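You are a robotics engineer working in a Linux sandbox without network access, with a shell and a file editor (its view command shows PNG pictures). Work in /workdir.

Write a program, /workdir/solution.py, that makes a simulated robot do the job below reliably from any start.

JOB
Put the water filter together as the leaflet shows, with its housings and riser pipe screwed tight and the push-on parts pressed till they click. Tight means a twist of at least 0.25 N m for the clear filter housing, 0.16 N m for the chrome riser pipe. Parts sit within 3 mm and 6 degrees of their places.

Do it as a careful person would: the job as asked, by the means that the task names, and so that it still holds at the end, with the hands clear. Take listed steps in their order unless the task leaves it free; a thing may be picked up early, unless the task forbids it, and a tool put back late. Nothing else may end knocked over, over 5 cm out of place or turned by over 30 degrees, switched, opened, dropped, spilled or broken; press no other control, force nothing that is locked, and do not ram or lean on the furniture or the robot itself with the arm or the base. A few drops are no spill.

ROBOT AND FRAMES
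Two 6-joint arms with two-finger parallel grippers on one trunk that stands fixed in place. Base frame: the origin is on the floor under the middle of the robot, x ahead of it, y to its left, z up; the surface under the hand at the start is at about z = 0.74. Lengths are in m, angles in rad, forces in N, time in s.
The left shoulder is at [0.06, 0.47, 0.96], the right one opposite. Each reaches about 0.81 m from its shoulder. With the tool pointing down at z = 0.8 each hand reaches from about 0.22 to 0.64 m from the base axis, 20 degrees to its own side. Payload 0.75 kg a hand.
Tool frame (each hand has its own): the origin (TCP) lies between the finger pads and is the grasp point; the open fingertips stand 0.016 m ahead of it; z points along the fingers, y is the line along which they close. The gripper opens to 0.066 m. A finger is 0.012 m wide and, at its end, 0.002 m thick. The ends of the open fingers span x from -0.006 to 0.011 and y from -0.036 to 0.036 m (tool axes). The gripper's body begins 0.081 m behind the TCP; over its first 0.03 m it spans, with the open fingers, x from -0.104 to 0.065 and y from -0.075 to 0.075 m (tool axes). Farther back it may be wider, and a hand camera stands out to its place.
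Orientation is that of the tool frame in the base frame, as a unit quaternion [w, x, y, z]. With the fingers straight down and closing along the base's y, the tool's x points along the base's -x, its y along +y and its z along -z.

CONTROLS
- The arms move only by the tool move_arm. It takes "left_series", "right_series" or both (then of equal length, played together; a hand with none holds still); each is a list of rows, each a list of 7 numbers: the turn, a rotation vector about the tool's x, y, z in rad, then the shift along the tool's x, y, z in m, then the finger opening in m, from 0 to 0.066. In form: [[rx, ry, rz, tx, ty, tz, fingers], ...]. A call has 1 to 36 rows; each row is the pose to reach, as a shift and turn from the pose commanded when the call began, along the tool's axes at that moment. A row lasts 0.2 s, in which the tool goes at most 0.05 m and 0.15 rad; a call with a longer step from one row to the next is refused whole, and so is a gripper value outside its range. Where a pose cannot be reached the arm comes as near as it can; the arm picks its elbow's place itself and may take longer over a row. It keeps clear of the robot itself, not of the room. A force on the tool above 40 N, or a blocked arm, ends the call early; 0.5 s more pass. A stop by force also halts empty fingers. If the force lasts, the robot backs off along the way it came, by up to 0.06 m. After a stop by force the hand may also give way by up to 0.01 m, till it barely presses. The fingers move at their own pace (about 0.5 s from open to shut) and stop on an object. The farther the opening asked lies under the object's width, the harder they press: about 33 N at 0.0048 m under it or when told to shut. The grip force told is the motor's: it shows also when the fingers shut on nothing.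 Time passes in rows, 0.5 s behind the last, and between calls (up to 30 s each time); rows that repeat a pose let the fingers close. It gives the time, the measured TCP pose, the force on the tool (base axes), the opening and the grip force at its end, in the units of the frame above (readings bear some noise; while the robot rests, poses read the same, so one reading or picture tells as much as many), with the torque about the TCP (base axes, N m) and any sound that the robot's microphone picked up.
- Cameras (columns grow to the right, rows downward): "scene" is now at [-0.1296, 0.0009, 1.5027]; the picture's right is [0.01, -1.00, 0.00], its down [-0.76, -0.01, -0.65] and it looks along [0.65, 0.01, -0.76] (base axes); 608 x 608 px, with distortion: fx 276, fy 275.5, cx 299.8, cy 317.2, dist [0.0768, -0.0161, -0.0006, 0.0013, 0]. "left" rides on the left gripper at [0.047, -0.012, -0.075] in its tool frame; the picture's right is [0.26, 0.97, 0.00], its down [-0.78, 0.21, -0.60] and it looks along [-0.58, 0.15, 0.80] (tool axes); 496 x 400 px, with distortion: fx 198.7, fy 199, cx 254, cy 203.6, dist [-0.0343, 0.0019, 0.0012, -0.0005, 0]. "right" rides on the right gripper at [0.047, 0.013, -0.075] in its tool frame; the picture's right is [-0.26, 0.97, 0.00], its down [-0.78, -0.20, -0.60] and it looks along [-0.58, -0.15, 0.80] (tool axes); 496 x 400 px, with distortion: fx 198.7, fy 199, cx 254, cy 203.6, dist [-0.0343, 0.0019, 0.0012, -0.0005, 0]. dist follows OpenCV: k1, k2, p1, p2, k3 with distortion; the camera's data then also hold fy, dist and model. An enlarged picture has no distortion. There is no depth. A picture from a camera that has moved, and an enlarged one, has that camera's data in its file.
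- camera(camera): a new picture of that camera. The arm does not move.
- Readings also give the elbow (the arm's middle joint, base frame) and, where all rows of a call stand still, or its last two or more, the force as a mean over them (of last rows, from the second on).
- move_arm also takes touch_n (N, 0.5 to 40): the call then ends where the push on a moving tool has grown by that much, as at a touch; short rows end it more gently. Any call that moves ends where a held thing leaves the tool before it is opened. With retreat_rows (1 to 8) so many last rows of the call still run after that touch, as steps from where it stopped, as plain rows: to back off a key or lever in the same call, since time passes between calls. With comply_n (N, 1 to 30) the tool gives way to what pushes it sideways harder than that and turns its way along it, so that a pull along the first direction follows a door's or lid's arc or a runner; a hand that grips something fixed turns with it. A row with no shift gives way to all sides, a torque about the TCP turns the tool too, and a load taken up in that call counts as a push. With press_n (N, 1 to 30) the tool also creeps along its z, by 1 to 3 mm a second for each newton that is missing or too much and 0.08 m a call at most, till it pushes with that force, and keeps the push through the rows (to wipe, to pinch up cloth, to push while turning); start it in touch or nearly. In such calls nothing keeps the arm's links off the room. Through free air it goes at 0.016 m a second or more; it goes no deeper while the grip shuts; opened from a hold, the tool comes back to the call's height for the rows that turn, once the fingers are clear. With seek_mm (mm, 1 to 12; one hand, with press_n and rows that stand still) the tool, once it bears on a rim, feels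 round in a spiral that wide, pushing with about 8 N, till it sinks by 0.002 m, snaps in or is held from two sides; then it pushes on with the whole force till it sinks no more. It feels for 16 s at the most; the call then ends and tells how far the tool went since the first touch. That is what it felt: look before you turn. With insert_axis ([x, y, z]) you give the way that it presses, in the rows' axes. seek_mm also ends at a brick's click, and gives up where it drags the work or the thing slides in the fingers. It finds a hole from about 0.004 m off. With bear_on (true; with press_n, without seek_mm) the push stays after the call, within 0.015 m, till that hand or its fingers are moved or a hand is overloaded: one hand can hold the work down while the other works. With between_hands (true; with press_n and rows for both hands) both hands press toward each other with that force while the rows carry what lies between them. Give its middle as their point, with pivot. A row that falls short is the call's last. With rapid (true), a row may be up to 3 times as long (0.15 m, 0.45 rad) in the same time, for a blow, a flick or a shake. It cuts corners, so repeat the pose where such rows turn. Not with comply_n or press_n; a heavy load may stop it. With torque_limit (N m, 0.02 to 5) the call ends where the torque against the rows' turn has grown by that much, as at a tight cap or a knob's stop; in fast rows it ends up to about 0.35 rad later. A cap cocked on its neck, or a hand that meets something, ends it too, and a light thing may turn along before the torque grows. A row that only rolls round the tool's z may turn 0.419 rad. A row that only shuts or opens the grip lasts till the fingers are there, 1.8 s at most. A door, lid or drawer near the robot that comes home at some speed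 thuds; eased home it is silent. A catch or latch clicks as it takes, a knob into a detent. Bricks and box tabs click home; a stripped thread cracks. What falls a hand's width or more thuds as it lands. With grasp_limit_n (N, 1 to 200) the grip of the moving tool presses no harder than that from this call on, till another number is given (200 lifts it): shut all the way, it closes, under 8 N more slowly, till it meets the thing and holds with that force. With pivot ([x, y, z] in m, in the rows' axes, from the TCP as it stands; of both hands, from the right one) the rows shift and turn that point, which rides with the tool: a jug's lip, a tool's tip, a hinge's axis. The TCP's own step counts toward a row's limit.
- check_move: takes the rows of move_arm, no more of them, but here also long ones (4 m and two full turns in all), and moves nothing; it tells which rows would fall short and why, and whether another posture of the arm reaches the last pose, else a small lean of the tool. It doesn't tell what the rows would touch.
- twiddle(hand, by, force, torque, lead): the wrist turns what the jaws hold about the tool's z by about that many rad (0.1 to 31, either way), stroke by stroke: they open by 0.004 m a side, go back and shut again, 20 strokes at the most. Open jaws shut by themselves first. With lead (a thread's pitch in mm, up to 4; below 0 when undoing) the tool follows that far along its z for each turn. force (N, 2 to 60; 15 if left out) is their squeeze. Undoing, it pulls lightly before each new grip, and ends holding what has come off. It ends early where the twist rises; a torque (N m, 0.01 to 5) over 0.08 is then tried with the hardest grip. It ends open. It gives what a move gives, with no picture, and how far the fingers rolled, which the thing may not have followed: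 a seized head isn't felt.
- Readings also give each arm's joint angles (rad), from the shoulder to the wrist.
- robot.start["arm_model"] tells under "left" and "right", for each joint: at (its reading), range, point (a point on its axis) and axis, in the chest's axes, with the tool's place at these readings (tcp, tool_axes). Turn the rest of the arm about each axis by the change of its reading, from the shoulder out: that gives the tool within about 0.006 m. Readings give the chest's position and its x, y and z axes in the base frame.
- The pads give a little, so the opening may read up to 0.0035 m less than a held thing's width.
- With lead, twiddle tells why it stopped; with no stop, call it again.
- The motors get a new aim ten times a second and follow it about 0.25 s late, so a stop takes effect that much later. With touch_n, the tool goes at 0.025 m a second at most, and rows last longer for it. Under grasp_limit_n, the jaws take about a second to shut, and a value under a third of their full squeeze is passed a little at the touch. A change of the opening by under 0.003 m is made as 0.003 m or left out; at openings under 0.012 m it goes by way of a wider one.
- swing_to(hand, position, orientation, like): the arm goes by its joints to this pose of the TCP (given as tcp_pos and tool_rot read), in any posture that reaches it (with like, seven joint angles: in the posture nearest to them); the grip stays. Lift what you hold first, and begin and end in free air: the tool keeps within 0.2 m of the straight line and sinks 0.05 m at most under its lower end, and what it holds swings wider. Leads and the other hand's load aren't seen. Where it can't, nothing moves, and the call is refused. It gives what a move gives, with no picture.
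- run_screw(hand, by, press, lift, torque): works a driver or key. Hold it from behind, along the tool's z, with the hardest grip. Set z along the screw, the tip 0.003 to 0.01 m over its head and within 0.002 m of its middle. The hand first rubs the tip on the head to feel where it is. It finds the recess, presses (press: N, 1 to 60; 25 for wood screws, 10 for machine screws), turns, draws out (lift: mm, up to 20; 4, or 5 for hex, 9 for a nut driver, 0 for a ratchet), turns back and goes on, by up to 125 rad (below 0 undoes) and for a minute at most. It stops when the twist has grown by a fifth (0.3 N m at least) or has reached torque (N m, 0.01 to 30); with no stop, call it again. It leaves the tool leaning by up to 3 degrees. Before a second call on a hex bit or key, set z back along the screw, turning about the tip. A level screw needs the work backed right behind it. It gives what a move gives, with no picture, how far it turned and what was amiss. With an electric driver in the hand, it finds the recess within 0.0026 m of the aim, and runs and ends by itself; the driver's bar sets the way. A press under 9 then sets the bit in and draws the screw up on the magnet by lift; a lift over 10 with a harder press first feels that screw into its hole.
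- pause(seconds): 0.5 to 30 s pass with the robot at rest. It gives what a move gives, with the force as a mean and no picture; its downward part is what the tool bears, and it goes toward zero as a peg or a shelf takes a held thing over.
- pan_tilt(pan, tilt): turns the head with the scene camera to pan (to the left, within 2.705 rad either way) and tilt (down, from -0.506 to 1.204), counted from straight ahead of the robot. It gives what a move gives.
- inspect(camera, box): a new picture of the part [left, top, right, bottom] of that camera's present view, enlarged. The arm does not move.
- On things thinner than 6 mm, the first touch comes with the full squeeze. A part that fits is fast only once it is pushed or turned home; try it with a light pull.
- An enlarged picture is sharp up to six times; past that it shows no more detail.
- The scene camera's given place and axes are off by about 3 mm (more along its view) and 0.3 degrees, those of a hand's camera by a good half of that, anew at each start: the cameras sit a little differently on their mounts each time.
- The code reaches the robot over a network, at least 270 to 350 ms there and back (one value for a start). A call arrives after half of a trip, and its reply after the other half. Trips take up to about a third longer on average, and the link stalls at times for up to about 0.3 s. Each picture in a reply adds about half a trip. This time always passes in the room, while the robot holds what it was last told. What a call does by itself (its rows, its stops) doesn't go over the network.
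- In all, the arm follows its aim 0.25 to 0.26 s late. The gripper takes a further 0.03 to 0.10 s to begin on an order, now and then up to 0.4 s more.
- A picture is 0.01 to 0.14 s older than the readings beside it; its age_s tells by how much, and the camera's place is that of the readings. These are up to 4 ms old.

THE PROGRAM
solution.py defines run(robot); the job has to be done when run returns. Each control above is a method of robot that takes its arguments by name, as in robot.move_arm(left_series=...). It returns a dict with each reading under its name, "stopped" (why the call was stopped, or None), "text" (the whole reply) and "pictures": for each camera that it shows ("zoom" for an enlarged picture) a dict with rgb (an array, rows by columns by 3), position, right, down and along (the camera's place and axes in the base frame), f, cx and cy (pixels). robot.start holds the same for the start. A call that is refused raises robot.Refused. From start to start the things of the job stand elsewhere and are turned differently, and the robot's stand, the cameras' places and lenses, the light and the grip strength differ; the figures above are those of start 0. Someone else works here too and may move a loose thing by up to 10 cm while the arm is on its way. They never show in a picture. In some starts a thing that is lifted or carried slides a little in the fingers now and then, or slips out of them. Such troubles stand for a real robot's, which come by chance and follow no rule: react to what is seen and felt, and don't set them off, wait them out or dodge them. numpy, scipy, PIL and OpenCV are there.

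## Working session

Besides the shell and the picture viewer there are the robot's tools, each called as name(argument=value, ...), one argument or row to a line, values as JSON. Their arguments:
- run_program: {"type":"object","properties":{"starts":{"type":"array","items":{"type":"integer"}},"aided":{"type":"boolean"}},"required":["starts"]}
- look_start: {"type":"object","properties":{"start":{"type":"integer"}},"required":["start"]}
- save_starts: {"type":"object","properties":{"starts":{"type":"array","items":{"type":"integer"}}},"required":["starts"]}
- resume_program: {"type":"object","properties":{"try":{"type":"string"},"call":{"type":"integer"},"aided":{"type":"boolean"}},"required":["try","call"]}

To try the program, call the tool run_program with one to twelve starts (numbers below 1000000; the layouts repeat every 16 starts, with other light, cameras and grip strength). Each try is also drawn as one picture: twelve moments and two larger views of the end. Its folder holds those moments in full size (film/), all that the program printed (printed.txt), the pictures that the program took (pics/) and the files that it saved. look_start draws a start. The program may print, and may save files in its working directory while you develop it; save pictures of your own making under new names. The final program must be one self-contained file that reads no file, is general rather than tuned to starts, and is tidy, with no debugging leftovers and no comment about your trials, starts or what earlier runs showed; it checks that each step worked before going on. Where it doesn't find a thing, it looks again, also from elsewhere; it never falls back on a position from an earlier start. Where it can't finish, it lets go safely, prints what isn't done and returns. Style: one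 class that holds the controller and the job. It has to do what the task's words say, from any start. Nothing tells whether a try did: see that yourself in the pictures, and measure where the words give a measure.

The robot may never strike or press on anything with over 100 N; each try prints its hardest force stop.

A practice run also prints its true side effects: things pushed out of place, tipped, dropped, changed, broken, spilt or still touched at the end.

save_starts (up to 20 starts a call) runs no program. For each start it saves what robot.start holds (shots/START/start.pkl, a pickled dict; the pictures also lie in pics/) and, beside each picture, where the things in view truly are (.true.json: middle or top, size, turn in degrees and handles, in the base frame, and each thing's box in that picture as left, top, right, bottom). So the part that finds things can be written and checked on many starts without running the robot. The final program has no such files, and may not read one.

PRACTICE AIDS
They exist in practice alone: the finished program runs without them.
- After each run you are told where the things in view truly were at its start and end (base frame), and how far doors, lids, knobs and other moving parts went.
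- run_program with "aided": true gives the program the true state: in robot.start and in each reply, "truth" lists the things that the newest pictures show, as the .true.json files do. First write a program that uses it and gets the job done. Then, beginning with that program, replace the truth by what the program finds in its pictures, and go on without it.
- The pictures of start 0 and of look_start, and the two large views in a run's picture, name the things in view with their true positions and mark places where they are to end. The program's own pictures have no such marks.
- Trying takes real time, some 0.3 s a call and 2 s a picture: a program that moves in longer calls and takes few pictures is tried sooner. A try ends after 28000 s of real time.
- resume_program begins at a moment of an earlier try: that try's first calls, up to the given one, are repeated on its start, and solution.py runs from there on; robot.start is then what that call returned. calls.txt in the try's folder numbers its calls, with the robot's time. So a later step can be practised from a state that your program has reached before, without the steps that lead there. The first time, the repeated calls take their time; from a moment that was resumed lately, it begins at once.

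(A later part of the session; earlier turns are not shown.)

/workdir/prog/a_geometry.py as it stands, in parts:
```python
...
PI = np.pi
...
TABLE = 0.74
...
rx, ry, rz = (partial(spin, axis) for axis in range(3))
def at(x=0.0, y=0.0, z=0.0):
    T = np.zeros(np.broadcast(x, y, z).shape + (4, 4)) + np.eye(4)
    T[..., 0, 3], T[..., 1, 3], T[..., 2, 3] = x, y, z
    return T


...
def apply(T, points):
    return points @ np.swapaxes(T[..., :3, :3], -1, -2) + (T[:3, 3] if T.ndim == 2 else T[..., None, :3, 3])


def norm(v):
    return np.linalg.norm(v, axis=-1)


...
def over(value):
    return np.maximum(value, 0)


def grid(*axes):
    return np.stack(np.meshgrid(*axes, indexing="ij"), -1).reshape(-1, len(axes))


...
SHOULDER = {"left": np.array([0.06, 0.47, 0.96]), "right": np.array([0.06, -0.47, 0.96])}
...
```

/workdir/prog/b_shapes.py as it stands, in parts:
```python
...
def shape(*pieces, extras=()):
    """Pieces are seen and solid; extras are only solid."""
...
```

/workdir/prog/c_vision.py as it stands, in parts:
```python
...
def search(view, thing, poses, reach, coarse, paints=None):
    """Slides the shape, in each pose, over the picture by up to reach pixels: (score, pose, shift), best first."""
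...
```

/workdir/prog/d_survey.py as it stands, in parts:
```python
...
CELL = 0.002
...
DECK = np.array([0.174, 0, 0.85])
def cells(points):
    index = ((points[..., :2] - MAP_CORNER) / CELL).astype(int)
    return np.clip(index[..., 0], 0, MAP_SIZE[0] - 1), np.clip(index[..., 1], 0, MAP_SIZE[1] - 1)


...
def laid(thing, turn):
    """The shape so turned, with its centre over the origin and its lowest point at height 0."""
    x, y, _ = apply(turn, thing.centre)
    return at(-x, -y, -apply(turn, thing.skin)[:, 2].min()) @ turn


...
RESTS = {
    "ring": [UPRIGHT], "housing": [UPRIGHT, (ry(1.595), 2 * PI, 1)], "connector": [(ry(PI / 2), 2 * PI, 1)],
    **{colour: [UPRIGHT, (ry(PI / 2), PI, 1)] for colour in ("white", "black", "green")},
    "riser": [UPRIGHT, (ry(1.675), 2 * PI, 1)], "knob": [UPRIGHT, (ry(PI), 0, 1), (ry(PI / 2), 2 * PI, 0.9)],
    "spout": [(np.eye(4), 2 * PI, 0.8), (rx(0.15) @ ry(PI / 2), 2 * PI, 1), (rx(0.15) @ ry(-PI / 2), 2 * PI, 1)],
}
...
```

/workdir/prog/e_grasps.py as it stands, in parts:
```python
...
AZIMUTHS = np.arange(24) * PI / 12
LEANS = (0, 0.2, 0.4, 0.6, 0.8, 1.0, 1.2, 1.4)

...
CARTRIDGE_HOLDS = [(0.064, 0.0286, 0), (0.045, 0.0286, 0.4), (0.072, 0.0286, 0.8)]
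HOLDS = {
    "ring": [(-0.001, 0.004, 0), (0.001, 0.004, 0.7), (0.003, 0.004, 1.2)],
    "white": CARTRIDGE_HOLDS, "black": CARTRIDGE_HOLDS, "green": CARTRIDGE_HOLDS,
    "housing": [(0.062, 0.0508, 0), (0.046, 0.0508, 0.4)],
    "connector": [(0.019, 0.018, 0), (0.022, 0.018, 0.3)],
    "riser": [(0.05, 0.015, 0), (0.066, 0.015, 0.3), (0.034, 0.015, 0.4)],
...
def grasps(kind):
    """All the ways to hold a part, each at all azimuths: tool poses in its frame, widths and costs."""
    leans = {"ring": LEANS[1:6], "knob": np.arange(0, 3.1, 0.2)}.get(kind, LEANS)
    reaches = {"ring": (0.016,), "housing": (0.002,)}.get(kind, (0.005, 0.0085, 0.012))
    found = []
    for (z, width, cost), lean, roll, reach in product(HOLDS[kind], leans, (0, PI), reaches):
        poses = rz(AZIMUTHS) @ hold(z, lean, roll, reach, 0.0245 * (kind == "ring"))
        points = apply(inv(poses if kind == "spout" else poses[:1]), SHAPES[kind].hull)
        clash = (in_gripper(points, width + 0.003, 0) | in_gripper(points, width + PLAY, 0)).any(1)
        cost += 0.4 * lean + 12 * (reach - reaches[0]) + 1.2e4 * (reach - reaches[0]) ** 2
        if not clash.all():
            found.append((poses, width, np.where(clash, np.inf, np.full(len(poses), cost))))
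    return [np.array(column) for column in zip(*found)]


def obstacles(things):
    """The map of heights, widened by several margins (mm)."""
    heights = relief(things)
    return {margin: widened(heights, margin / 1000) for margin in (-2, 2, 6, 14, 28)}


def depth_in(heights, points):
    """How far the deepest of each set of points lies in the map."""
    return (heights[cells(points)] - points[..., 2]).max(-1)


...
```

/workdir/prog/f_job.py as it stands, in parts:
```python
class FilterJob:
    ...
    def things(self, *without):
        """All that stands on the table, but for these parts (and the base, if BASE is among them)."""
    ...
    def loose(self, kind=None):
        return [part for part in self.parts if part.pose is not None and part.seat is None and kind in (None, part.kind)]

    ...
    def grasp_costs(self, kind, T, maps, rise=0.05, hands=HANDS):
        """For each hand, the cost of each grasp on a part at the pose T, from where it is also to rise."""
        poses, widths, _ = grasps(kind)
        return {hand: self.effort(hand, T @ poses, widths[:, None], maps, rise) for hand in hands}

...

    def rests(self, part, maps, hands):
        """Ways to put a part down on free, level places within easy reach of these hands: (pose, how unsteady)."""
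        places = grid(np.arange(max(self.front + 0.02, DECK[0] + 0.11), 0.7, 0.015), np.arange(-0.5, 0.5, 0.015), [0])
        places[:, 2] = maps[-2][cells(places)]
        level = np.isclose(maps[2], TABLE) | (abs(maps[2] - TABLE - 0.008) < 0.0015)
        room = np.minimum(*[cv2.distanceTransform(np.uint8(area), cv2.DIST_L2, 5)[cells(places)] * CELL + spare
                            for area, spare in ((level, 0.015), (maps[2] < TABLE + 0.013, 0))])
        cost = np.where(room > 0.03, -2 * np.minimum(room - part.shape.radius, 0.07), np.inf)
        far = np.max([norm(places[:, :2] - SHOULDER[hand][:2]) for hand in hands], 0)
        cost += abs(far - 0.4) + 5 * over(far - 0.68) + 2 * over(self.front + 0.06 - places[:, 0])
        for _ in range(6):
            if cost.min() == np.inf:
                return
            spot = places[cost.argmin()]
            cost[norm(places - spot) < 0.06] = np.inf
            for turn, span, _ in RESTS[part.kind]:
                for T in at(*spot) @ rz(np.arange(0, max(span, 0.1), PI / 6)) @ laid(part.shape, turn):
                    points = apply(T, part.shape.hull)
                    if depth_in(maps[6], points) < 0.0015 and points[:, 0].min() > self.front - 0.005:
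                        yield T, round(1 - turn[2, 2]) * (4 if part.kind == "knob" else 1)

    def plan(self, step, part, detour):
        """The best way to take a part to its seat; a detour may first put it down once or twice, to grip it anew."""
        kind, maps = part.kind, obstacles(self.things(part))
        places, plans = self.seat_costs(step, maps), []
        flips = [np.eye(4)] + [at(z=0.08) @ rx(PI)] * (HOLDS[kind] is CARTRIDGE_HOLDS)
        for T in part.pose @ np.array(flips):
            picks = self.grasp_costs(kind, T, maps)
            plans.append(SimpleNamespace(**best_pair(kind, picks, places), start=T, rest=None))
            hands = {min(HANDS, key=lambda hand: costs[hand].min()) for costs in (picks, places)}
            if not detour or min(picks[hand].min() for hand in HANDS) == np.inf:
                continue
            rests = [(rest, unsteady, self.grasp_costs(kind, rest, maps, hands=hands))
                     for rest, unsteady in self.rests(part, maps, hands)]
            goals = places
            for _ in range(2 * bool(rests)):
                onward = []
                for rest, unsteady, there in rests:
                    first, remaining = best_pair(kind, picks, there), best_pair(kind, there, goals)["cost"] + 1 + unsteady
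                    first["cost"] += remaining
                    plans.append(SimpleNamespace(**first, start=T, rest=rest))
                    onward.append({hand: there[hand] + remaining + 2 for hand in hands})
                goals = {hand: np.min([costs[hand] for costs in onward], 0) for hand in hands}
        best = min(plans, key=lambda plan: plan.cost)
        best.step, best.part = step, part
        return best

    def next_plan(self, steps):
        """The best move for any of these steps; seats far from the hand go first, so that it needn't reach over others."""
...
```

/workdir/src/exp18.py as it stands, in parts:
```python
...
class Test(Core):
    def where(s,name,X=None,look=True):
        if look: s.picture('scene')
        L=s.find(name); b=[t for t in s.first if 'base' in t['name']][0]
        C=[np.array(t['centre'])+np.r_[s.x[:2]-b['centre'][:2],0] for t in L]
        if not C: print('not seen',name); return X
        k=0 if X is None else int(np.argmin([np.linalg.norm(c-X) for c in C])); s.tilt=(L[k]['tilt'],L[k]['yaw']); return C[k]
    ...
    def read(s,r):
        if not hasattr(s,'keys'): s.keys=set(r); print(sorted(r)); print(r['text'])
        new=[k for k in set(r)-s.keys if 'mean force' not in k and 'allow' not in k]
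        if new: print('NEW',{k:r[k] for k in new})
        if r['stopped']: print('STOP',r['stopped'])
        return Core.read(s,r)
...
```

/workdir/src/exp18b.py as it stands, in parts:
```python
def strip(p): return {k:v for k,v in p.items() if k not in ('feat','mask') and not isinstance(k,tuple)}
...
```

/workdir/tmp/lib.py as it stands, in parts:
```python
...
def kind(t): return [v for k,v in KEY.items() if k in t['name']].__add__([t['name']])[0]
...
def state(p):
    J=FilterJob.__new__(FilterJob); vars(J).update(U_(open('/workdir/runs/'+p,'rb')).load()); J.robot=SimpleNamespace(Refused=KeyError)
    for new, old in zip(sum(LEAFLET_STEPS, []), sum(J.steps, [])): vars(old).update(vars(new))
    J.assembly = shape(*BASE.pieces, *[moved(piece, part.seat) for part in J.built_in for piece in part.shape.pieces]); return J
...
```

View /workdir/tmp/m.png

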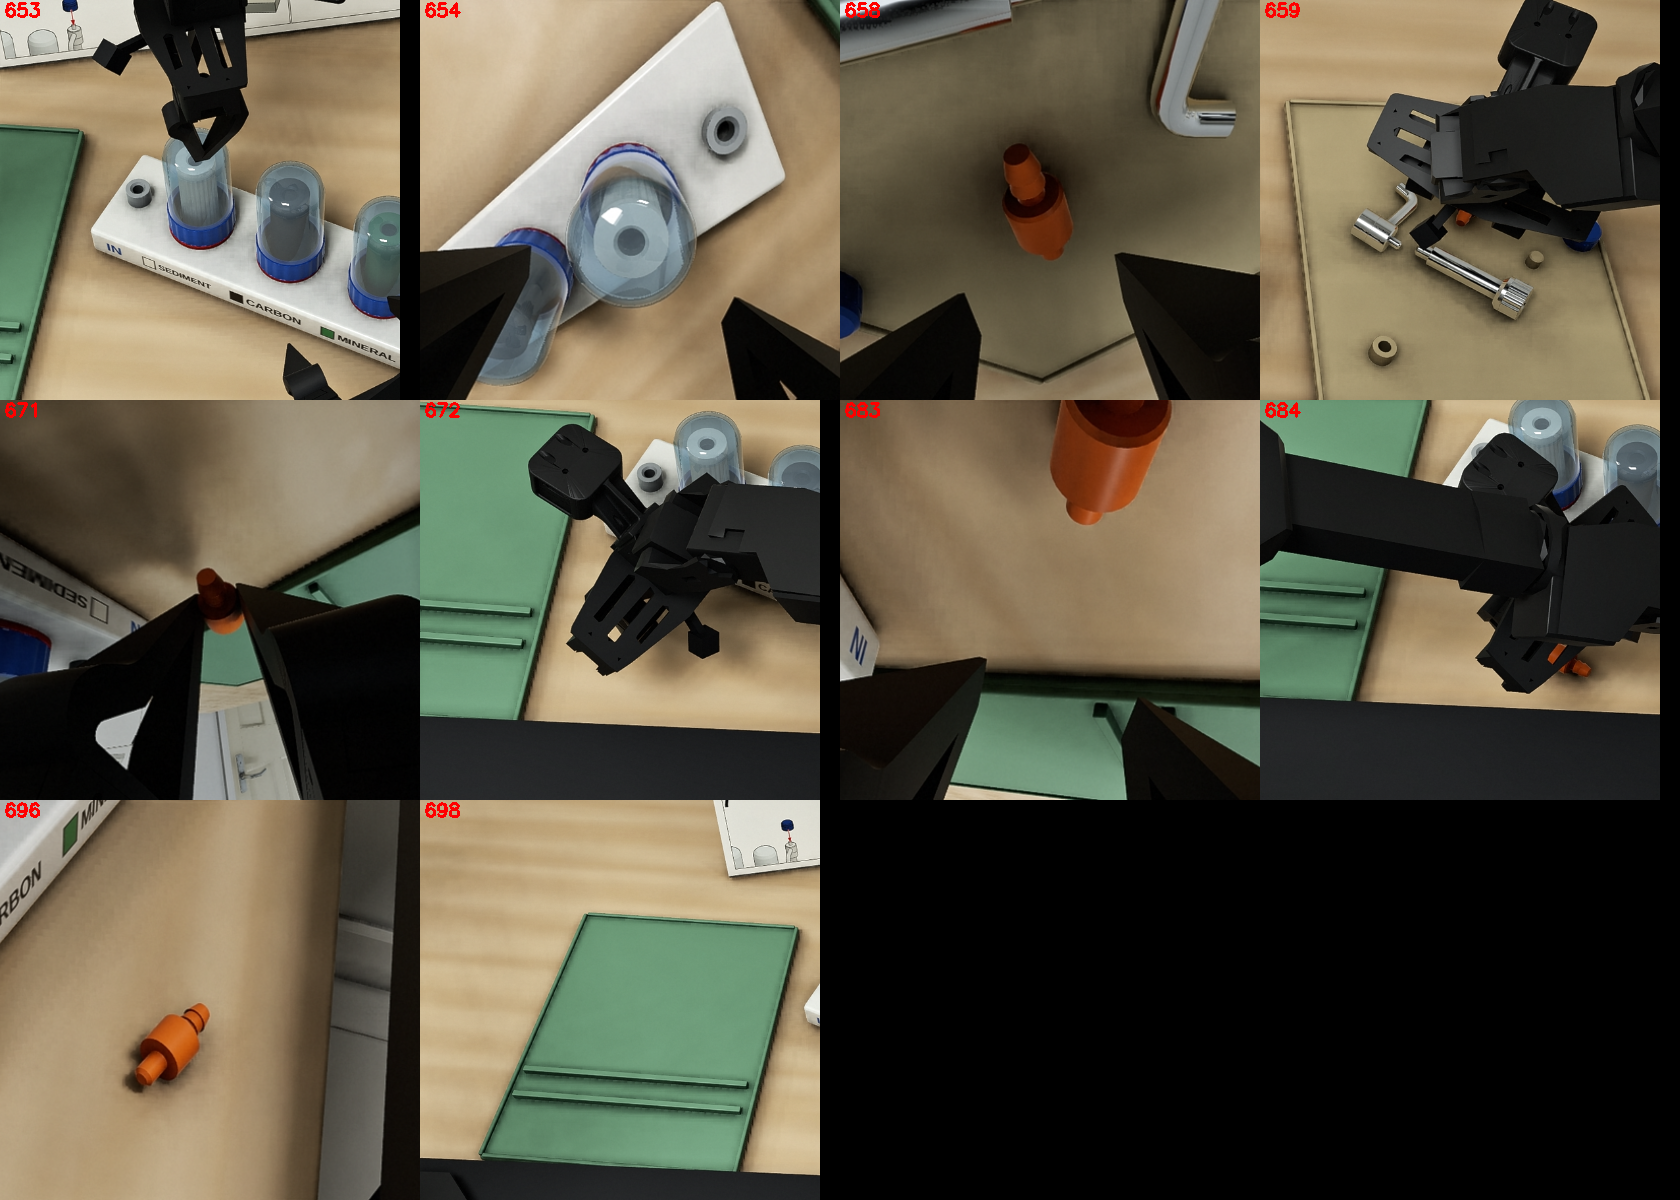

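```bash
cd /workdir && grep -n "DECK" prog/*.py | cut -c1-200; sed -n '/^def relief/,/^def blocker/p' prog/*.py; sed -n '/^RESTS/,/^}/p' prog/*.py; cat tmp/dry.py | head -70
```

```text
prog/d_survey.py:7:DECK = np.array([0.174, 0, 0.85])
prog/d_survey.py:17:    heights[:cells(DECK)[0]] = DECK[2]
prog/f_job.py:19:        self.props, self.assembly, self.built_in, self.front, self.drags = [], BASE, [], DECK[0], 0
prog/f_job.py:218:        off_deck = (tools[..., 0, 3] > DECK[0] + 0.06) | (tools[..., 2, 3] > 0.9)
prog/f_job.py:437:        places = grid(np.arange(max(self.front + 0.02, DECK[0] + 0.11), 0.7, 0.015), np.arange(-0.5, 0.5, 0.015), [0])
def relief(things):
    heights = np.full(MAP_SIZE, TABLE, np.float32)
    heights[:cells(DECK)[0]] = DECK[2]
    for shoulder in SHOULDER.values():
        cv2.circle(heights, np.array(cells(shoulder))[::-1].tolist(), 58, 0.94, -1)
    for thing in things:
        points = apply(thing.pose, thing.shape.skin)
        np.maximum.at(heights, cells(points), points[:, 2].astype(np.float32))
    return cv2.morphologyEx(heights, cv2.MORPH_CLOSE, np.ones((2, 2)), anchor=(0, 0))


def widened(heights, radius):
    size = 2 * round(abs(radius) / CELL) + 1
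    return (cv2.dilate if radius > 0 else cv2.erode)(heights, cv2.getStructuringElement(cv2.MORPH_ELLIPSE, (size, size)))


def laid(thing, turn):
    """The shape so turned, with its centre over the origin and its lowest point at height 0."""
    x, y, _ = apply(turn, thing.centre)
    return at(-x, -y, -apply(turn, thing.skin)[:, 2].min()) @ turn


def set_down(thing, T, heights):
    """The pose T, raised or lowered until the shape's first piece rests on the map."""
    foot = apply(T, thing.foot)
    foot = foot[foot[:, 2] < foot[:, 2].min() + 0.0004]
    return at(z=np.percentile(heights[cells(foot)], 92) - foot[:, 2].min()) @ T


def toppled(thing, T, heights):
    """The pose T, tipped a little and lowered until the shape's weight can sink no farther on the map."""
    centre, points = apply(T, thing.skin.mean(0)), apply(T, thing.skin)
    points = points[points[:, 2] < heights[cells(points)] + 0.015]
    lifts = np.c_[np.cross(points - centre, UP)[:, :2], np.ones(len(points))]
    sunk = linprog([0, 0, 1], -lifts, points[:, 2] - heights[cells(points)], bounds=[(-0.35, 0.35)] * 2 + [(None, None)])
    return about(centre, nudge(np.r_[sunk.x[:2], 0, 0, 0, sunk.x[2]])) @ T if sunk.success else T


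# The ways in which each part can rest: its turn, over what range its heading matters, and how likely it is.
UPRIGHT = (np.eye(4), 0, 1)
RESTS = {
    "ring": [UPRIGHT], "housing": [UPRIGHT, (ry(1.595), 2 * PI, 1)], "connector": [(ry(PI / 2), 2 * PI, 1)],
    **{colour: [UPRIGHT, (ry(PI / 2), PI, 1)] for colour in ("white", "black", "green")},
    "riser": [UPRIGHT, (ry(1.675), 2 * PI, 1)], "knob": [UPRIGHT, (ry(PI), 0, 1), (ry(PI / 2), 2 * PI, 0.9)],
    "spout": [(np.eye(4), 2 * PI, 0.8), (rx(0.15) @ ry(PI / 2), 2 * PI, 1), (rx(0.15) @ ry(-PI / 2), 2 * PI, 1)],
}


# ---------------------------------------------------------------- finding things

# Where each paint lies in (green - red, blue - green) / brightness, its spread there, and its range of brightness.
PAINTS = {
    "red": (-0.8, -0.03, 0.16, 0.15, 9), "orange": (-0.57, -0.3, 0.14, 0.2, 9), "blue": (0.24, 0.6, 0.2, 0.12, 9),
    "green": (0.62, -0.45, 0.18, 0.12, 9), "mint": (0.24, -0.17, 0.14, 0.25, 9), "black": (0, 0, 9, -1, 0.22),
    "white": (-0.01, -0.02, 0.07, 0.68, 9), "chrome": (-0.02, -0.02, 0.07, 0.2, 9), "wood": (-0.12, -0.18, 0.07, 0.4, 9),
}


def white_in(rgb):
    """The colour that white has in a picture of the table."""
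    pixels = rgb[::4, ::4].reshape(-1, 3) + 1.0
    pixels = pixels[(pixels.max(1) < 245) & (pixels.min(1) >= np.median(pixels.min(1)))]
    pale = pixels[:, 2] ** 2 / pixels[:, 0]
    return np.median(pixels[pale >= np.percentile(pale, 88)], 0)


def paints_in(rgb, white):
    """For each paint, a picture of how much each pixel looks like it."""
    smooth = cv2.GaussianBlur(rgb, (0, 0), 1)
    red, green, blue = cv2.split(smooth / np.float32(white))
    bright = np.maximum(np.maximum(red, green), blue) + 0.02
    a, b = (green - red) / bright, (blue - green) / bright
    paints = {}
    for name, (a0, b0, spread, low, high) in PAINTS.items():
        like = np.exp(-0.5 * (((a - a0) ** 2 + (b - b0) ** 2) / spread ** 2) ** 2)
        paints[name] = np.uint8(255 * like * np.clip(np.minimum(bright - low, high - bright) / 0.08 + 0.5, 0, 1))
    yellow = cv2.blur(a - 0.75 * b, (7, 7))
    paints["beige"] = np.uint8(paints["wood"] * np.clip((yellow - np.median(yellow[::4, ::4])) / 0.04, 0, 1))
    busy = cv2.blur(abs(bright - cv2.blur(bright, (9, 9))), (9, 9))
    paints["chrome"] = np.uint8(paints["chrome"] * np.clip(busy / 0.03 - 0.3, 0, 1))
    glare = cv2.morphologyEx(np.uint8(smooth[..., 0] > 248), cv2.MORPH_OPEN, np.ones((55, 55))) > 0
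    paints["wood"][glare], paints["white"][glare] = 255, 0
    return paints


def strike_out(view, paints, thing, T):
    """Takes a thing that has been found out of the paints that it could show."""
    mask = np.zeros(view.rgb.shape[:2], np.uint8)
    points = thing.hull if thing.radius < 0.1 else np.r_[thing.hull, thing.hull * [1, 1, 0]]
    cv2.fillConvexPoly(mask, cv2.convexHull(np.int32(project(view, apply(T, points)))), 1)
    mask = cv2.dilate(mask, np.ones((9, 9))) > 0
    for name, paint in paints.items():
        if thing is LEAFLET or name in ("white", "chrome", thing.colour):
            paint[mask] = 0


def patches(view, paints, thing, count):
    """The middles of the largest patches of a shape's paint."""
    radius = thing.radius * scale_at(view, on_level(view, np.array(view.rgb.shape[1::-1]) / 2, TABLE))
    mass = cv2.resize(paints[thing.colour], None, fx=0.25, fy=0.25, interpolation=cv2.INTER_AREA)
    mass = cv2.GaussianBlur(mass / np.float32(255), (0, 0), radius / 8)
    seeds, first = [], mass.max()
    while len(seeds) < count and mass.max() > max(0.3 * first, 0.04):
        cell = cv2.minMaxLoc(mass)[3]
        seeds.append(np.array(cell) * 4 + 1.5)
        cv2.circle(mass, cell, int(radius / 4) + 1, 0, -1)
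    return seeds


def resting_prior(shift, height, lean, turn=0.15):
    return np.diag([lean, lean, turn, shift, shift, height]) ** 2


def slid(view, thing, T, shift):
    """The pose T, moved at its height so that the shape shifts by so many pixels."""
    centre = apply(T, thing.centre)
    return at(*(on_level(view, project(view, centre) + shift, centre[2]) - centre)) @ T


def unexplained(view, paint, thing, T):
    """The share of the patches of paint under a shape that it doesn't cover."""
    scale, pixels = scale_at(view, apply(T, thing.centre)), project(view, apply(T, thing.skin))
    size, corner = int(4 * thing.radius * scale), pixels.mean(0) - 2 * thing.radius * scale
    paint = cv2.warpAffine(paint, np.c_[np.eye(2), -corner], (size, size))
    covered, brush = np.zeros_like(paint), np.ones((int(0.002 * scale) * 2 + 1,) * 2)
    covered[tuple(np.clip(pixels - corner, 0, size - 1).astype(int).T[::-1])] = 1
    covered = cv2.dilate(covered, brush) > 0
    _, labels = cv2.connectedComponents(cv2.dilate(np.uint8(paint > 100), brush))
    touched = np.isin(labels, labels[covered]) & (paint > 100)
    return (touched & ~covered).sum() / (touched.sum() + 1)


def match_near(view, thing, T, reach, paints=None):
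    """How well a shape matches a picture within reach (m) of the pose T, and by how many pixels it is off."""
    scale = scale_at(view, apply(T, thing.centre))
    matches = search(view, thing, [T], reach * scale, max(2, scale * 0.001), paints)
    return matches[0][::2] if matches else (0.0, np.zeros(2))


def best_fit(views, paints, thing, poses, prior):
    """Of these first guesses, the one that comes to match the pictures best: (score, pose)."""
    best = (0.0, None)
    for T in poses:
        shifts = {k: match_near(view, thing, T, 0.012)[1] if k else np.zeros(2) for k, view in enumerate(views)}
        result = max((fit(views, thing, T, prior, None, start) for start in [None, shifts][:len(views)]),
                     key=lambda result: result.quality)
        score, shift = match_near(views[0], thing, result.pose, 0.001, paints)
        if thing.radius < 0.1:
            score -= unexplained(views[0], paints[thing.colour], thing, slid(views[0], thing, result.pose, shift))
        for view in views[1:]:
            score += 2 * (match_near(view, thing, result.pose, 0.001)[0] - 0.4) / len(views[1:])
        best = max(best, (score + 2 * result.quality, result.pose), key=lambda match: match[0])
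    return best


def locate_large(view, paints, thing, span):
    """The best place in a plan view for a shape that stands on the table, turned by up to span: (score, pose)."""
    found, guesses = [], []
    for y in (-0.4, 0, 0.4):
        found += search(view, thing, at(0.55, y, TABLE) @ rz(np.arange(-span, span, 0.08)), 300, 6, paints)[:3]
    for _, T, shift in sorted(found, key=lambda match: -match[0])[:4]:
        T = slid(view, thing, T, shift)
        for _, U, shift in search(view, thing, T @ rz(np.arange(-3, 4) * 0.02), 30, 2, paints)[:1]:
            guesses.append(slid(view, thing, U, shift))
    return best_fit([view], paints, thing, guesses, resting_prior(0.008, 0.001, 0.003))


def locate(views, paints, kind, seed, heights):
    """The best resting place for a part whose paint shows near the seed in the first picture: (score, pose)."""
    view, thing, best = views[0], SHAPES[kind], (0.0, None)
    scale = scale_at(view, on_level(view, seed, TABLE + 0.02))
    coarse = max(2, scale * 0.001)
    for turn, span, likely in RESTS[kind]:
        poses, lying = [], at(z=TABLE + 0.008) @ laid(thing, turn)
        for heading in np.arange(0, span + 1e-6, min(0.011 / thing.radius, 0.26)):
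            middle = apply(rz(heading) @ lying, thing.painted.mean(0))
            poses.append(at(*(on_level(view, seed, middle[2]) - middle)) @ rz(heading) @ lying)
        guesses, matches = [], search(view, thing, poses, 1.3 * thing.radius * scale, coarse, paints)
        opposite = [match for match in matches if match[1][:3, 2] @ matches[0][1][:3, 2] < -0.8]
        for _, T, shift in matches[:3] + opposite[:2]:
            T = slid(view, thing, T, shift)
            level = set_down(thing, T, heights)
            uneven = np.ptp(heights[cells(apply(level, thing.hull))]) > 0.002
            for U in [level, toppled(thing, level, heights)] if uneven else [level]:
                back = project(view, apply(T, thing.centre)) - project(view, apply(U, thing.centre))
                guesses.append(slid(view, thing, U, back))
        score, T = best_fit(views, paints, thing, guesses, resting_prior(0.005, 0.004, 0.08))
        best = max(best, ((score + 0.35 * (thing.colour == "chrome")) * likely, T), key=lambda match: match[0])
    return best


SIGHT_LINE = np.r_[np.arange(1.5, 30, 1.5), np.geomspace(30, 500, 45)][:, None, None] / 1000


def blocker(eye, heights, arms, loads):
RESTS = {
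    "ring": [UPRIGHT], "housing": [UPRIGHT, (ry(1.595), 2 * PI, 1)], "connector": [(ry(PI / 2), 2 * PI, 1)],
    **{colour: [UPRIGHT, (ry(PI / 2), PI, 1)] for colour in ("white", "black", "green")},
    "riser": [UPRIGHT, (ry(1.675), 2 * PI, 1)], "knob": [UPRIGHT, (ry(PI), 0, 1), (ry(PI / 2), 2 * PI, 0.9)],
    "spout": [(np.eye(4), 2 * PI, 0.8), (rx(0.15) @ ry(PI / 2), 2 * PI, 1), (rx(0.15) @ ry(-PI / 2), 2 * PI, 1)],
}
exec(open('/workdir/tmp/lib.py').read())
START=pickle.load(open(sorted(glob.glob('/workdir/shots/*/start.pkl'))[0],'rb'))
def desc(G):
    z=G[:3,2]; return 'b%.1f%s'%(np.arccos(np.clip(-z[2],-1,1)),'u' if G[2,0]>0 else 'd')
def setup(i,jit=None):
    D=load(i); J=FilterJob(SimpleNamespace(start=START,Refused=KeyError)); sv=pickle.load(open(f'tmp/sv{i}.pkl','rb')); d=dict(sv)
    J.props=[SimpleNamespace(shape=s,pose=d[k]) for k,s in (('leaflet',LEAFLET),('gboard',GREEN_BOARD),('bboard',BEIGE_BOARD))]
    J.shift_base(d['base'],0); J.front=min(d['gboard'][0,3],d['bboard'][0,3])-.135; H=relief(J.props)
    TR=[t for t in D['truth']]; TR+=list({t['name']:t for v in D['views'] for t in v[2] if t['name'] not in [a['name'] for a in TR]}.values())
    e=(d['base'][:3,3]-[t for t in TR if kind(t)=='base'][0]['centre'])*[1,1,0]; sv=[a for a in sv]
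    for p in J.parts:
        k=[n for n,a in enumerate(sv) if a[0]==p.kind][0]; T=sv.pop(k)[1]; c=apply(T,p.shape.centre); L=[t for t in TR if kind(t)==p.kind]
        if L and p.kind not in('ring','housing'):
            t=L[0]
            if norm(t['centre']+e-c)>.015 or abs(np.degrees(np.arccos(T[2,2]))-t['tilt'])>20:
                R=rz(np.radians(t['yaw']))@ry(np.radians(t['tilt'])); T=at(*(t['centre']+e-apply(R,p.shape.centre)))@R
        p.pose=set_down(p.shape,T,H)
    return J
def dry(J,tag):
    out=[]; t0=time.process_time()
    for n in range(6):
        d=J.plan_drag()
        if not d: break
        out.append('drag(%d,%.2f,%s)'%(*d[:2],d[2][0])); J.shift_base(J.base()@about(np.array([-d[0]*PIVOT_X,0,0]),rz(d[1])),0)
    out.append('rc%.1f'%J.reach_cost(J.base()[None])[0])
    for grp in J.steps:
        for n in range(9):
            steps=[s for s in grp if not s.done]
            if not steps: break
            try: p=J.next_plan(steps)
            except RuntimeError as e: out.append('FAIL:'+steps[0].kind); steps[0].done=True; continue
            out.append('%s%s%s%.1f'%(p.part.kind[:3],p.hand[0].upper(),'>' if p.rest is not None else ':',p.cost)+(desc(p.grasp) if '-v' in sys.argv else ''))
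            if p.rest is not None: p.part.pose=p.rest@rz(p.spin); continue
            st=p.step; p.part.seat=at(st.x,0,st.rest)@rz(p.spin); J.things()
            for how in st.strokes:
                try: h,g,a,b=J.plan_strokes(p.part,how); out[-1]+='[%s%s %.1f]'%(h[0],desc(g),b)
                except RuntimeError: out[-1]+='[FAIL]'
            p.part.seat=at(st.x,0,st.seat); st.done=True
    print(tag,' '.join(out),'%.0fs'%(time.process_time()-t0),flush=True)
if __name__=='__main__':
    for i in [int(a) for a in sys.argv[1:] if a!='-v']: dry(setup(i),i)
```

```bash
cd /workdir && cat > tmp/roll.py <<'E'
import glob,re,sys
for run in sys.argv[1:]:
    out=[]
    for f in sorted(glob.glob(f'runs/{run}_start*/log.txt')):
        L=open(f).read().split('\n'); pend=None
        for l in L:
            if re.search(r'  put_down',l): pend=1; continue
            if pend==1 and 'PLAN' in l: pend=2; kind=l.split('PLAN')[1].split()[0]; continue
            if pend==2 and ' track ' in l:
                m=re.search(r'q([\d.]+) n\d+ off \[(.*?)\] \[(.*?)\]',l); v=[float(x) for x in m.group(3).split()]
                out.append('%s:%s %.0f(q%s)'%(f.split('/')[1][9:],kind[:4],(v[0]**2+v[1]**2)**.5,m.group(1)[2:])); pend=None
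    print(run,' '.join(out))
E
python tmp/roll.py 047 048 049 051 053 2>&1 | cut -c1-2500; ls runs | sed 's/_start.*//' | uniq -c | tail -18 | tr '\n' ' '
```

```text
047 32:conn 8(q45) 33:conn 2(q56) 34:hous 1(q52) 34:conn 2(q48) 34:spou 1(q46) 34:spou 2(q43) 36:conn 1(q59) 37:ring 1(q67) 37:hous 2(q55) 38:conn 6(q43) 39:whit 1(q41) 39:conn 1(q51) 40:ring 2(q64) 40:hous 2(q56) 42:rise 1(q39) 42:spou 4(q47) 42:knob 3(q55) 45:conn 2(q48)
048 
049 
051 51:rise 7(q60) 51:spou 4(q39) 51:knob 1(q66) 56:hous 1(q55) 56:conn 1(q58) 58:rise 1(q43) 58:spou 3(q45) 58:knob 2(q55) 59:whit 1(q40) 59:hous 1(q54) 59:conn 2(q50) 60:hous 2(q51) 61:ring 1(q60) 61:conn 2(q50) 63:gree 2(q52) 63:rise 2(q33) 63:spou 3(q39) 63:knob 2(q66) 66:ring 3(q52) 66:hous 2(q47) 66:spou 1(q42) 66:spou 2(q40) 67:rise 21(q18)
053 64:conn 4(q40) 68:conn 4(q47) 68:conn 1(q59) 70:conn 2(q49) 72:ring 2(q63) 72:hous 2(q58) 72:conn 2(q57) 74:rise 2(q37) 74:spou 2(q43) 74:knob 2(q56) 75:whit 1(q46) 75:hous 1(q55) 75:conn 3(q36) 79:gree 1(q51) 79:rise 1(q41) 79:spou 4(q33) 79:knob 2(q63) 82:ring 1(q54) 82:hous 2(q48) 82:spou 2(q35)
      1 039       8 040      10 041       1 042       1 043       1 044       1 045       1 046      10 047       1 048       1 049      10 050      10 051       1 052      10 053       1 054       1 055      10 056 
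```

```bash
cd /workdir && cat tmp/lib.py | head -40; sed -n 1,16p prog/d_survey.py; grep -n "connector" prog/b_shapes.py; nproc
```

```text
import pickle,glob,sys,time,os
os.environ['OMP_NUM_THREADS']=os.environ['OPENBLAS_NUM_THREADS']='1'
for f in sorted(glob.glob('/workdir/prog/[a-f]_*.py')): exec(compile(open(f).read(),f,'exec'))
from PIL import Image
np.set_printoptions(precision=1,suppress=True,linewidth=200)
DIRS=sorted(glob.glob('/workdir/runs/02[78]*'))
def load(i): return pickle.load(open(DIRS[i]+'/data.pkl','rb'))
def draw(view,thing,T,im=None,k=1,col=(255,0,0)):
    im=cv2.resize(view.rgb,None,fx=k,fy=k,interpolation=cv2.INTER_CUBIC) if im is None else im
    P,uv,n,c=seen_edges(view,thing,T)
    for v in uv.reshape(-1,2): im[int(round((v[1]+.5)*k-.5)),int(round((v[0]+.5)*k-.5))]=col
    return im
KEY={'base':'base','ring':'ring','white s':'white','black':'black','green m':'green','clear':'housing','riser':'riser','spout':'spout','knob':'knob','connector':'connector','green h':'gboard','beige':'bboard'}
def kind(t): return [v for k,v in KEY.items() if k in t['name']].__add__([t['name']])[0]
NAMED = {**SHAPES, 'BASE': BASE, 'GB': GREEN_BOARD, 'BB': BEIGE_BOARD, 'LEAF': LEAFLET}
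class U_(pickle.Unpickler):
    def persistent_load(s, k): return NAMED[k]
def state(p):
    J=FilterJob.__new__(FilterJob); vars(J).update(U_(open('/workdir/runs/'+p,'rb')).load()); J.robot=SimpleNamespace(Refused=KeyError)
    for new, old in zip(sum(LEAFLET_STEPS, []), sum(J.steps, [])): vars(old).update(vars(new))
    J.assembly = shape(*BASE.pieces, *[moved(piece, part.seat) for part in J.built_in for piece in part.shape.pieces]); return J
def desc(G): return 'l%.1f%s'%(np.arccos(np.clip(-G[2,2],-1,1)),'u' if G[2,0]>0 else 'd')
import json
@lru_cache(None)
def zooms(run):
    F=sorted(glob.glob('/workdir/runs/%s/pics/*_zoom.png'%run),key=lambda f:int(os.path.basename(f).split('_')[0]))
    return dict(zip([int(l.split()[0]) for l in open('/workdir/runs/%s/calls.txt'%run) if 'inspect' in l],[f[:-4] for f in F]))
def pic(run,n,J,camera=None):
    p=zooms(run)[n]; d=json.load(open(p+'.json')); d['rgb']=np.array(Image.open(p+'.png').convert('RGB')); v=as_view(d)
    v.camera='scene' if v.told[2,3]>1.45 else min(HANDS,key=lambda h:norm(v.told[:3,3]-SHOULDER[h])) if camera is None else camera; v.play=.0015
    if v.camera!='scene': v.q=inverse(v.camera,v.told@inv(J.arms[v.camera].mount))
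    v.pose=J.camera_pose(v,J.state); return v
def first_state(run): return state(run+'/st/'+sorted(os.listdir('/workdir/runs/'+run+'/st'))[0])
def plan_of(run,J):
    L=[l.split() for l in open('/workdir/runs/'+run+'/log.txt') if ' large LEAF' in l]; n=int(L[1][0])
    plan=plan_view([pic(run,k,J) for k in range(n-7,n+1)]); paints=paints_in(plan.rgb,white_in(plan.rgb))
    plan.rgb=plan.rgb[:np.flatnonzero(paints["wood"].mean(1) > 80).max() - 22]; plan.camera='scene'; return plan


# ---------------------------------------------------------------- the table as a map of heights

CELL = 0.002
MAP_CORNER, MAP_SIZE = np.array([-0.1, -0.9]), (600, 900)
DECK = np.array([0.174, 0, 0.85])


def cells(points):
    index = ((points[..., :2] - MAP_CORNER) / CELL).astype(int)
    return np.clip(index[..., 0], 0, MAP_SIZE[0] - 1), np.clip(index[..., 1], 0, MAP_SIZE[1] - 1)


def relief(things):
    heights = np.full(MAP_SIZE, TABLE, np.float32)
147:    "connector": shape(lathe([(0, 12), (9, 12), (9, 27), (8, 28), (4, 28), (4, 32), (4.9, 32), (4.1, 37.2), (4.8, 37.3),
2
```

```bash
cd /workdir && grep -n "ADVANCE conn\|PLAN conn" runs/053_start70/log.txt; ls runs/053_start70/st | tr '\n' ' '; cat > tmp/dz.py <<'E'
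exec(open('/workdir/tmp/lib.py').read())
n=[l.split()[0] for l in open('/workdir/runs/053_start70/log.txt') if 'ADVANCE conn' in l][0]
J=state('053_start70/st/%04d.pkl'%int(n)); print(J.state[:3],J.front)
for a in J.arms.values(): a.unlucky=[]
step=J.steps[3][0]; part=J.loose('connector')[0]
p=J.next_plan([step]); print(p.cost,p.hand,None if p.rest is None else (p.rest[:3,3]*1000,p.rest[:3,2]))
for h in np.arange(0,360,30):
    part.pose=at(.258,.078,TABLE)@rz(np.radians(h))@laid(part.shape,ry(PI/2))
    maps=obstacles(J.things(part)); c=J.grasp_costs('connector',part.pose,maps)
    t=time.time(); p=J.plan(step,part,True)
    print(h,{k:round(float(v.min()),1) for k,v in c.items()},'plan %.1f'%p.cost,p.hand,p.rest is not None,'%.0fs'%(time.time()-t),flush=True)
E
python tmp/dz.py
```

```text
193: 612 1065.7  === ADVANCE connector cpu 74 ([0.371, 0.029, 0.764], -112.0)
194: 612 1065.7  PLAN connector -0.136 right 6.7 lean1.0d az0.0 z31 spin 0.00 rest 1.3s
203: 635 1107.7  === ADVANCE connector cpu 76 ([0.371, 0.029, 0.764], -112.0)
204: 635 1107.7  PLAN connector -0.136 left 1.9 lean0.8u az0.0 z26 spin 0.00  0.1s
0068.pkl 0100.pkl 0129.pkl 0158.pkl 0189.pkl 0222.pkl 0256.pkl 0377.pkl 0496.pkl 0612.pkl 0635.pkl 0696.pkl 0866.pkl 0921.pkl [ 0.4  0.  -2. ] 0.23519999999999996
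6.651309098370131 right (array([309.8, 178.6, 749. ]), array([-0.5, -0.9,  0. ]))
0 {'left': 0.7, 'right': inf} plan 5.1 left True 1s
30 {'left': 1.1, 'right': inf} plan 3.9 left False 1s
60 {'left': 0.7, 'right': inf} plan 3.3 left False 1s
90 {'left': inf, 'right': inf} plan inf left False 0s
120 {'left': 1.5, 'right': inf} plan 6.0 left True 1s
150 {'left': inf, 'right': inf} plan inf left False 0s
180 {'left': inf, 'right': inf} plan inf left False 0s
210 {'left': inf, 'right': inf} plan inf left False 0s
240 {'left': inf, 'right': inf} plan inf left False 0s
270 {'left': inf, 'right': inf} plan inf left False 0s
300 {'left': inf, 'right': 0.7} plan 10.8 right True 1s
330 {'left': 0.8, 'right': 1.4} plan 5.2 left True 1s
```

```bash
cd /workdir && cat > tmp/dz.py <<'E'
exec(open('/workdir/tmp/lib.py').read())
run=sys.argv[1]; kd=sys.argv[2]
n=[l.split()[0] for l in open(f'/workdir/runs/{run}/log.txt') if 'ADVANCE '+kd in l][0]
J=state(run+'/st/%04d.pkl'%int(n)); print(np.round(J.state[:3],2),J.front)
for a in J.arms.values(): a.unlucky=[]
step=[s for s in sum(J.steps,[]) if s.kind==kd and not s.done][0]; part=J.loose(kd)[0]
maps=obstacles(J.things(part)); turn=RESTS[kd][-1][0]
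for x in (.24,.258,.275,.29,.31):
    row=[]
    for y in (-.15,0,.078,.2):
        s=''
        for h in np.arange(0,360,30):
            T=at(x,y,TABLE)@rz(np.radians(h))@laid(part.shape,turn)
            if depth_in(maps[2],apply(T,part.shape.hull))>.002: s+='-'; continue
            c=J.grasp_costs(kd,T,maps); m=min((v+grasps(kd)[2]).min() for v in c.values()); s+='#' if m==np.inf else str(min(int(m),9))
        row.append(s)
    print(x,*row,flush=True)
E
python tmp/dz.py 053_start70 connector; python - <<'E'
p='/workdir/prog/e_grasps.py'; s=open(p).read()
s=s.replace('''    leans = {"ring": LEANS[1:6], "knob": np.arange(0, 3.1, 0.2)}.get(kind, LEANS)
''','''    leans = LEANS[1:6] if kind == "ring" else LEANS[:8] if HOLDS[kind] is CARTRIDGE_HOLDS else LEANS
''')
s=s.replace("LEANS = (0, 0.2, 0.4, 0.6, 0.8, 1.0, 1.2, 1.4)","LEANS = np.arange(0, 3.1, 0.2)")
s=s.replace('''        cost += 0.4 * lean + 12 * (reach - reaches[0]) + 1.2e4 * (reach - reaches[0]) ** 2
''','''        cost += 0.4 * lean + 2 * (lean > 1.5 and kind != "knob") + 12 * (reach - reaches[0]) + 1.2e4 * (reach - reaches[0]) ** 2
''')
open(p,'w').write(s)
E
grep -n LEANS prog/*.py | cut -c1-150; python tmp/dz.py 053_start70 connector
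```

```text
[ 0.4  0.  -2. ] 0.23519999999999996
0.24 223#######21 ############ 121#######21 111#######31
0.258 223####32112 ############ 121#2#####11 11--24#22-22
0.275 2132#2221112 ####5####### 2#312##2#### 21--22212-22
0.29 22#2#2221112 --##----##-- ##222211#### 21--22211-22
0.31 6#-#56542134 ------------ ####3212#### 22--2121--22
prog/e_grasps.py:8:LEANS = np.arange(0, 3.1, 0.2)
prog/e_grasps.py:31:    leans = LEANS[1:6] if kind == "ring" else LEANS[:8] if HOLDS[kind] is CARTRIDGE_HOLDS else LEANS
prog/f_job.py:610:        for hand, lean, roll in product(HANDS, LEANS[:6], (0, PI)):
prog/f_job.py:639:        for hand, lean, roll in product(HANDS, LEANS[:7], (0, PI)):
[ 0.4  0.  -2. ] 0.23519999999999996
0.24 223443445421 ######4##### 121#64444#21 111454333431
0.258 223344432112 ############ 121#24444511 11--24422-22
0.275 213232221112 ####5####### 24312##25444 21--22212-22
0.29 224232221112 --##----##-- 44222211#554 21--22211-22
0.31 65-356542134 ------------ 45##3212##54 22--2121--22
```

```bash
cd /workdir && python - <<'E'
p='/workdir/prog/f_job.py'; s=open(p).read()
old=s[s.index("    def rests(self"):s.index("    def plan(self")]
new='''    def rests(self, part, maps, hands):
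        """Ways to put a part down on free, level places within easy reach of these hands: (pose, how risky).

        It may roll or topple, and close to the deck no hand gets at it any more.
        """
        places = grid(np.arange(max(self.front + 0.02, DECK[0] + 0.11), 0.7, 0.015), np.arange(-0.5, 0.5, 0.015), [0])
        places[:, 2] = maps[-2][cells(places)]
        level = np.isclose(maps[2], TABLE) | (abs(maps[2] - TABLE - 0.008) < 0.0015)
        room = np.minimum(*[cv2.distanceTransform(np.uint8(area), cv2.DIST_L2, 5)[cells(places)] * CELL + spare
                            for area, spare in ((level, 0.015), (maps[2] < TABLE + 0.013, 0))])
        cost = np.where(room > 0.03, -2 * np.minimum(room - part.shape.radius, 0.07), np.inf)
        far = np.max([norm(places[:, :2] - SHOULDER[hand][:2]) for hand in hands], 0)
        brink = over(max(self.front + 0.06, DECK[0] + 0.16) - places[:, 0])
        cost += abs(far - 0.4) + 5 * over(far - 0.68) + 2 * brink
        for _ in range(6):
            if cost.min() == np.inf:
                return
            spot, risk = places[cost.argmin()], 30 * brink[cost.argmin()]
            cost[norm(places - spot) < 0.06] = np.inf
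            for turn, span, _ in RESTS[part.kind]:
                for T in at(*spot) @ rz(np.arange(0, max(span, 0.1), PI / 6)) @ laid(part.shape, turn):
                    points = apply(T, part.shape.hull)
                    if depth_in(maps[6], points) < 0.0015 and points[:, 0].min() > self.front - 0.005:
                        yield T, risk + round(1 - turn[2, 2]) * (4 if part.kind == "knob" else 1)

'''
s=s.replace(old,new).replace("unsteady","risk")
open(p,'w').write(s)
E
grep -n "risk" prog/f_job.py | cut -c1-160
sed -i "s|out.append('%s%s%s%.1f'%(p.part.kind\[:3\],p.hand\[0\].upper(),'>' if p.rest is not None else ':',p.cost)|out.append('%s%s%s%.1f'%(p.part.kind[:3],p.hand[0].upper(),'>(%.2f,%.2f)'%tuple(p.rest[:2,3]) if p.rest is not None else ':',p.cost)+('REV' if p.grasp[2,2]>0 and p.part.kind!='knob' else '')|" tmp/dry.py
(python tmp/dry.py 0 1 2 3 4 5 6 7 > tmp/dn_a.txt 2>&1 &  python tmp/dry.py 8 9 10 11 12 13 14 15 > tmp/dn_b.txt 2>&1; wait)
mv prog prog_new; cp -r bak/prog_055 prog
(python tmp/dry.py 0 1 2 3 4 5 6 7 > tmp/do_a.txt 2>&1 &  python tmp/dry.py 8 9 10 11 12 13 14 15 > tmp/do_b.txt 2>&1; wait)
rm -r prog; mv prog_new prog
cat > tmp/cmp.py <<'E'
import re
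O=(open('tmp/do_a.txt').read()+open('tmp/do_b.txt').read()).strip().split('\n'); N=(open('tmp/dn_a.txt').read()+open('tmp/dn_b.txt').read()).strip().split('\n')
def f(l):
    w=re.sub(r'\[.*?\]','',l).split(); return ' '.join([w[0]]+[a+' '+b if '>' not in b else a for a,b in zip(w,w[1:]) if '>' in a]+[a for a in w if 'FAIL' in a]+[w[-1]])
for o,n in zip(O,N): print('old',f(o)); print('new',f(n))
E
python tmp/cmp.py
```

```text
436:        """Ways to put a part down on free, level places within easy reach of these hands: (pose, how risky).
452:            spot, risk = places[cost.argmin()], 30 * brink[cost.argmin()]
458:                        yield T, risk + round(1 - turn[2, 2]) * (4 if part.kind == "knob" else 1)
471:            rests = [(rest, risk, self.grasp_costs(kind, rest, maps, hands=hands))
472:                     for rest, risk in self.rests(part, maps, hands)]
476:                for rest, risk, there in rests:
477:                    first, remaining = best_pair(kind, picks, there), best_pair(kind, there, goals)["cost"] + 1 + risk
905:        for rest, risk in self.rests(load.part, maps, [hand]):
907:            cost = self.effort(hand, spun @ load.grasp, load.width, maps) + risk
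old 0 conR>(0.41,-0.08)6.5 conL:3.4 spoR>(0.36,-0.08)7.0 spoR:0.1 11s
new 0 conR>(0.41,-0.08)6.5 conL:3.4 spoR>(0.36,-0.08)7.0 spoR:0.1 14s
old 1 conR>(0.39,0.08)4.3 conL:1.2 5s
new 1 conR>(0.41,0.04)4.3 conL:1.2 6s
old 2 houL>(0.40,-0.06)2.4 houR:0.6 spoR>(0.44,-0.48)8.9 spoR>(0.48,-0.51)3.7 spoR:0.3 19s
new 2 houL>(0.40,-0.06)2.7 houR:0.6 spoR>(0.44,-0.48)8.9 spoR>(0.48,-0.51)3.7 spoR:0.3 25s
old 3 risR>(0.43,0.07)4.9 risL:0.2 spoR>(0.43,0.11)4.3 spoL:0.4 knoR>(0.43,0.01)3.0 knoL:1.1 8s
new 3 risR>(0.43,0.07)6.1 risL:0.2 spoR>(0.43,0.11)5.5 spoL:0.4 knoR>(0.43,0.01)4.2 knoL:1.1 9s
old 4 conR>(0.42,0.06)6.4 conL:2.8 5s
new 4 conR>(0.42,0.06)6.4 conL:2.8 6s
old 5 rinL>(0.36,-0.05)5.3 rinR:1.3 houL>(0.38,-0.11)2.0 houR:0.6 4s
new 5 rinL>(0.38,-0.11)5.9 rinR:1.3 houL>(0.38,-0.11)2.3 houR:0.6 4s
old 6 conR>(0.28,0.17)7.8 conL:3.4 6s
new 6 conR>(0.50,-0.02)10.3REV conL:4.9 6s
old 7 4s
new 7 4s
old 8 rinL>(0.39,0.10)4.0 rinR:1.7 houL>(0.39,0.10)2.4 houR:0.6 conR>(0.45,-0.52)5.9 conR:2.4 5s
new 8 rinL>(0.39,0.10)4.0 rinR:1.7 houL>(0.39,0.10)2.4 houR:0.6 conR>(0.45,-0.52)5.9 conR:2.4 7s
old 9 houL>(0.35,-0.06)1.8 houR:0.6 spoR>(0.49,-0.51)3.6 spoR:0.3 13s
new 9 houL>(0.36,-0.12)1.9 houR:0.6 spoR>(0.49,-0.51)3.6 spoR:0.3 16s
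old 10 houL>(0.31,0.15)5.7 houL:0.7 risR>(0.35,-0.14)3.4 risL:0.5 spoR>(0.32,-0.14)14.4 spoR>(0.36,-0.12)8.9 spoL:3.2 knoR>(0.35,-0.14)3.5 knoL:1.9 23s
new 10 houL>(0.31,0.15)5.7 houL:0.7 risR>(0.35,-0.14)3.4 risL:0.5 spoR>(0.32,-0.14)14.4 spoR>(0.36,-0.12)8.9 spoL:3.2 knoR>(0.35,-0.14)3.5 knoL:1.9 30s
old 11 whiR>(0.32,-0.05)1.1 whiL:0.1 houL>(0.37,0.19)1.8 houL:0.5 conR>(0.36,0.10)5.1 conL:2.0 7s
new 11 whiR>(0.37,-0.09)1.2 whiL:0.2 houL>(0.37,0.19)1.8 houL:0.5 conR>(0.36,0.10)5.8 conL:2.0 8s
old 12 houL>(0.35,-0.12)4.4 houR:0.6 4s
new 12 houL>(0.35,-0.12)4.4 houR:0.6 5s
old 13 risR>(0.40,-0.12)7.2 risL:1.7 5s
new 13 risR>(0.40,-0.12)7.2 risL:1.7 6s
old 14 4s
new 14 4s
old 15 greR>(0.32,0.01)1.7 greL:0.0 risR>(0.32,-0.05)2.8 risL:0.1 spoR>(0.34,-0.03)5.3 spoL:1.9 knoR>(0.32,0.01)2.4 knoL:0.8 13s
new 15 greR>(0.38,0.12)1.7 greL:0.0 risR>(0.38,0.12)2.8 risL:0.2 spoR>(0.38,0.09)5.4 spoL:2.1 knoR>(0.34,0.13)3.4 knoL:0.8 14s
```

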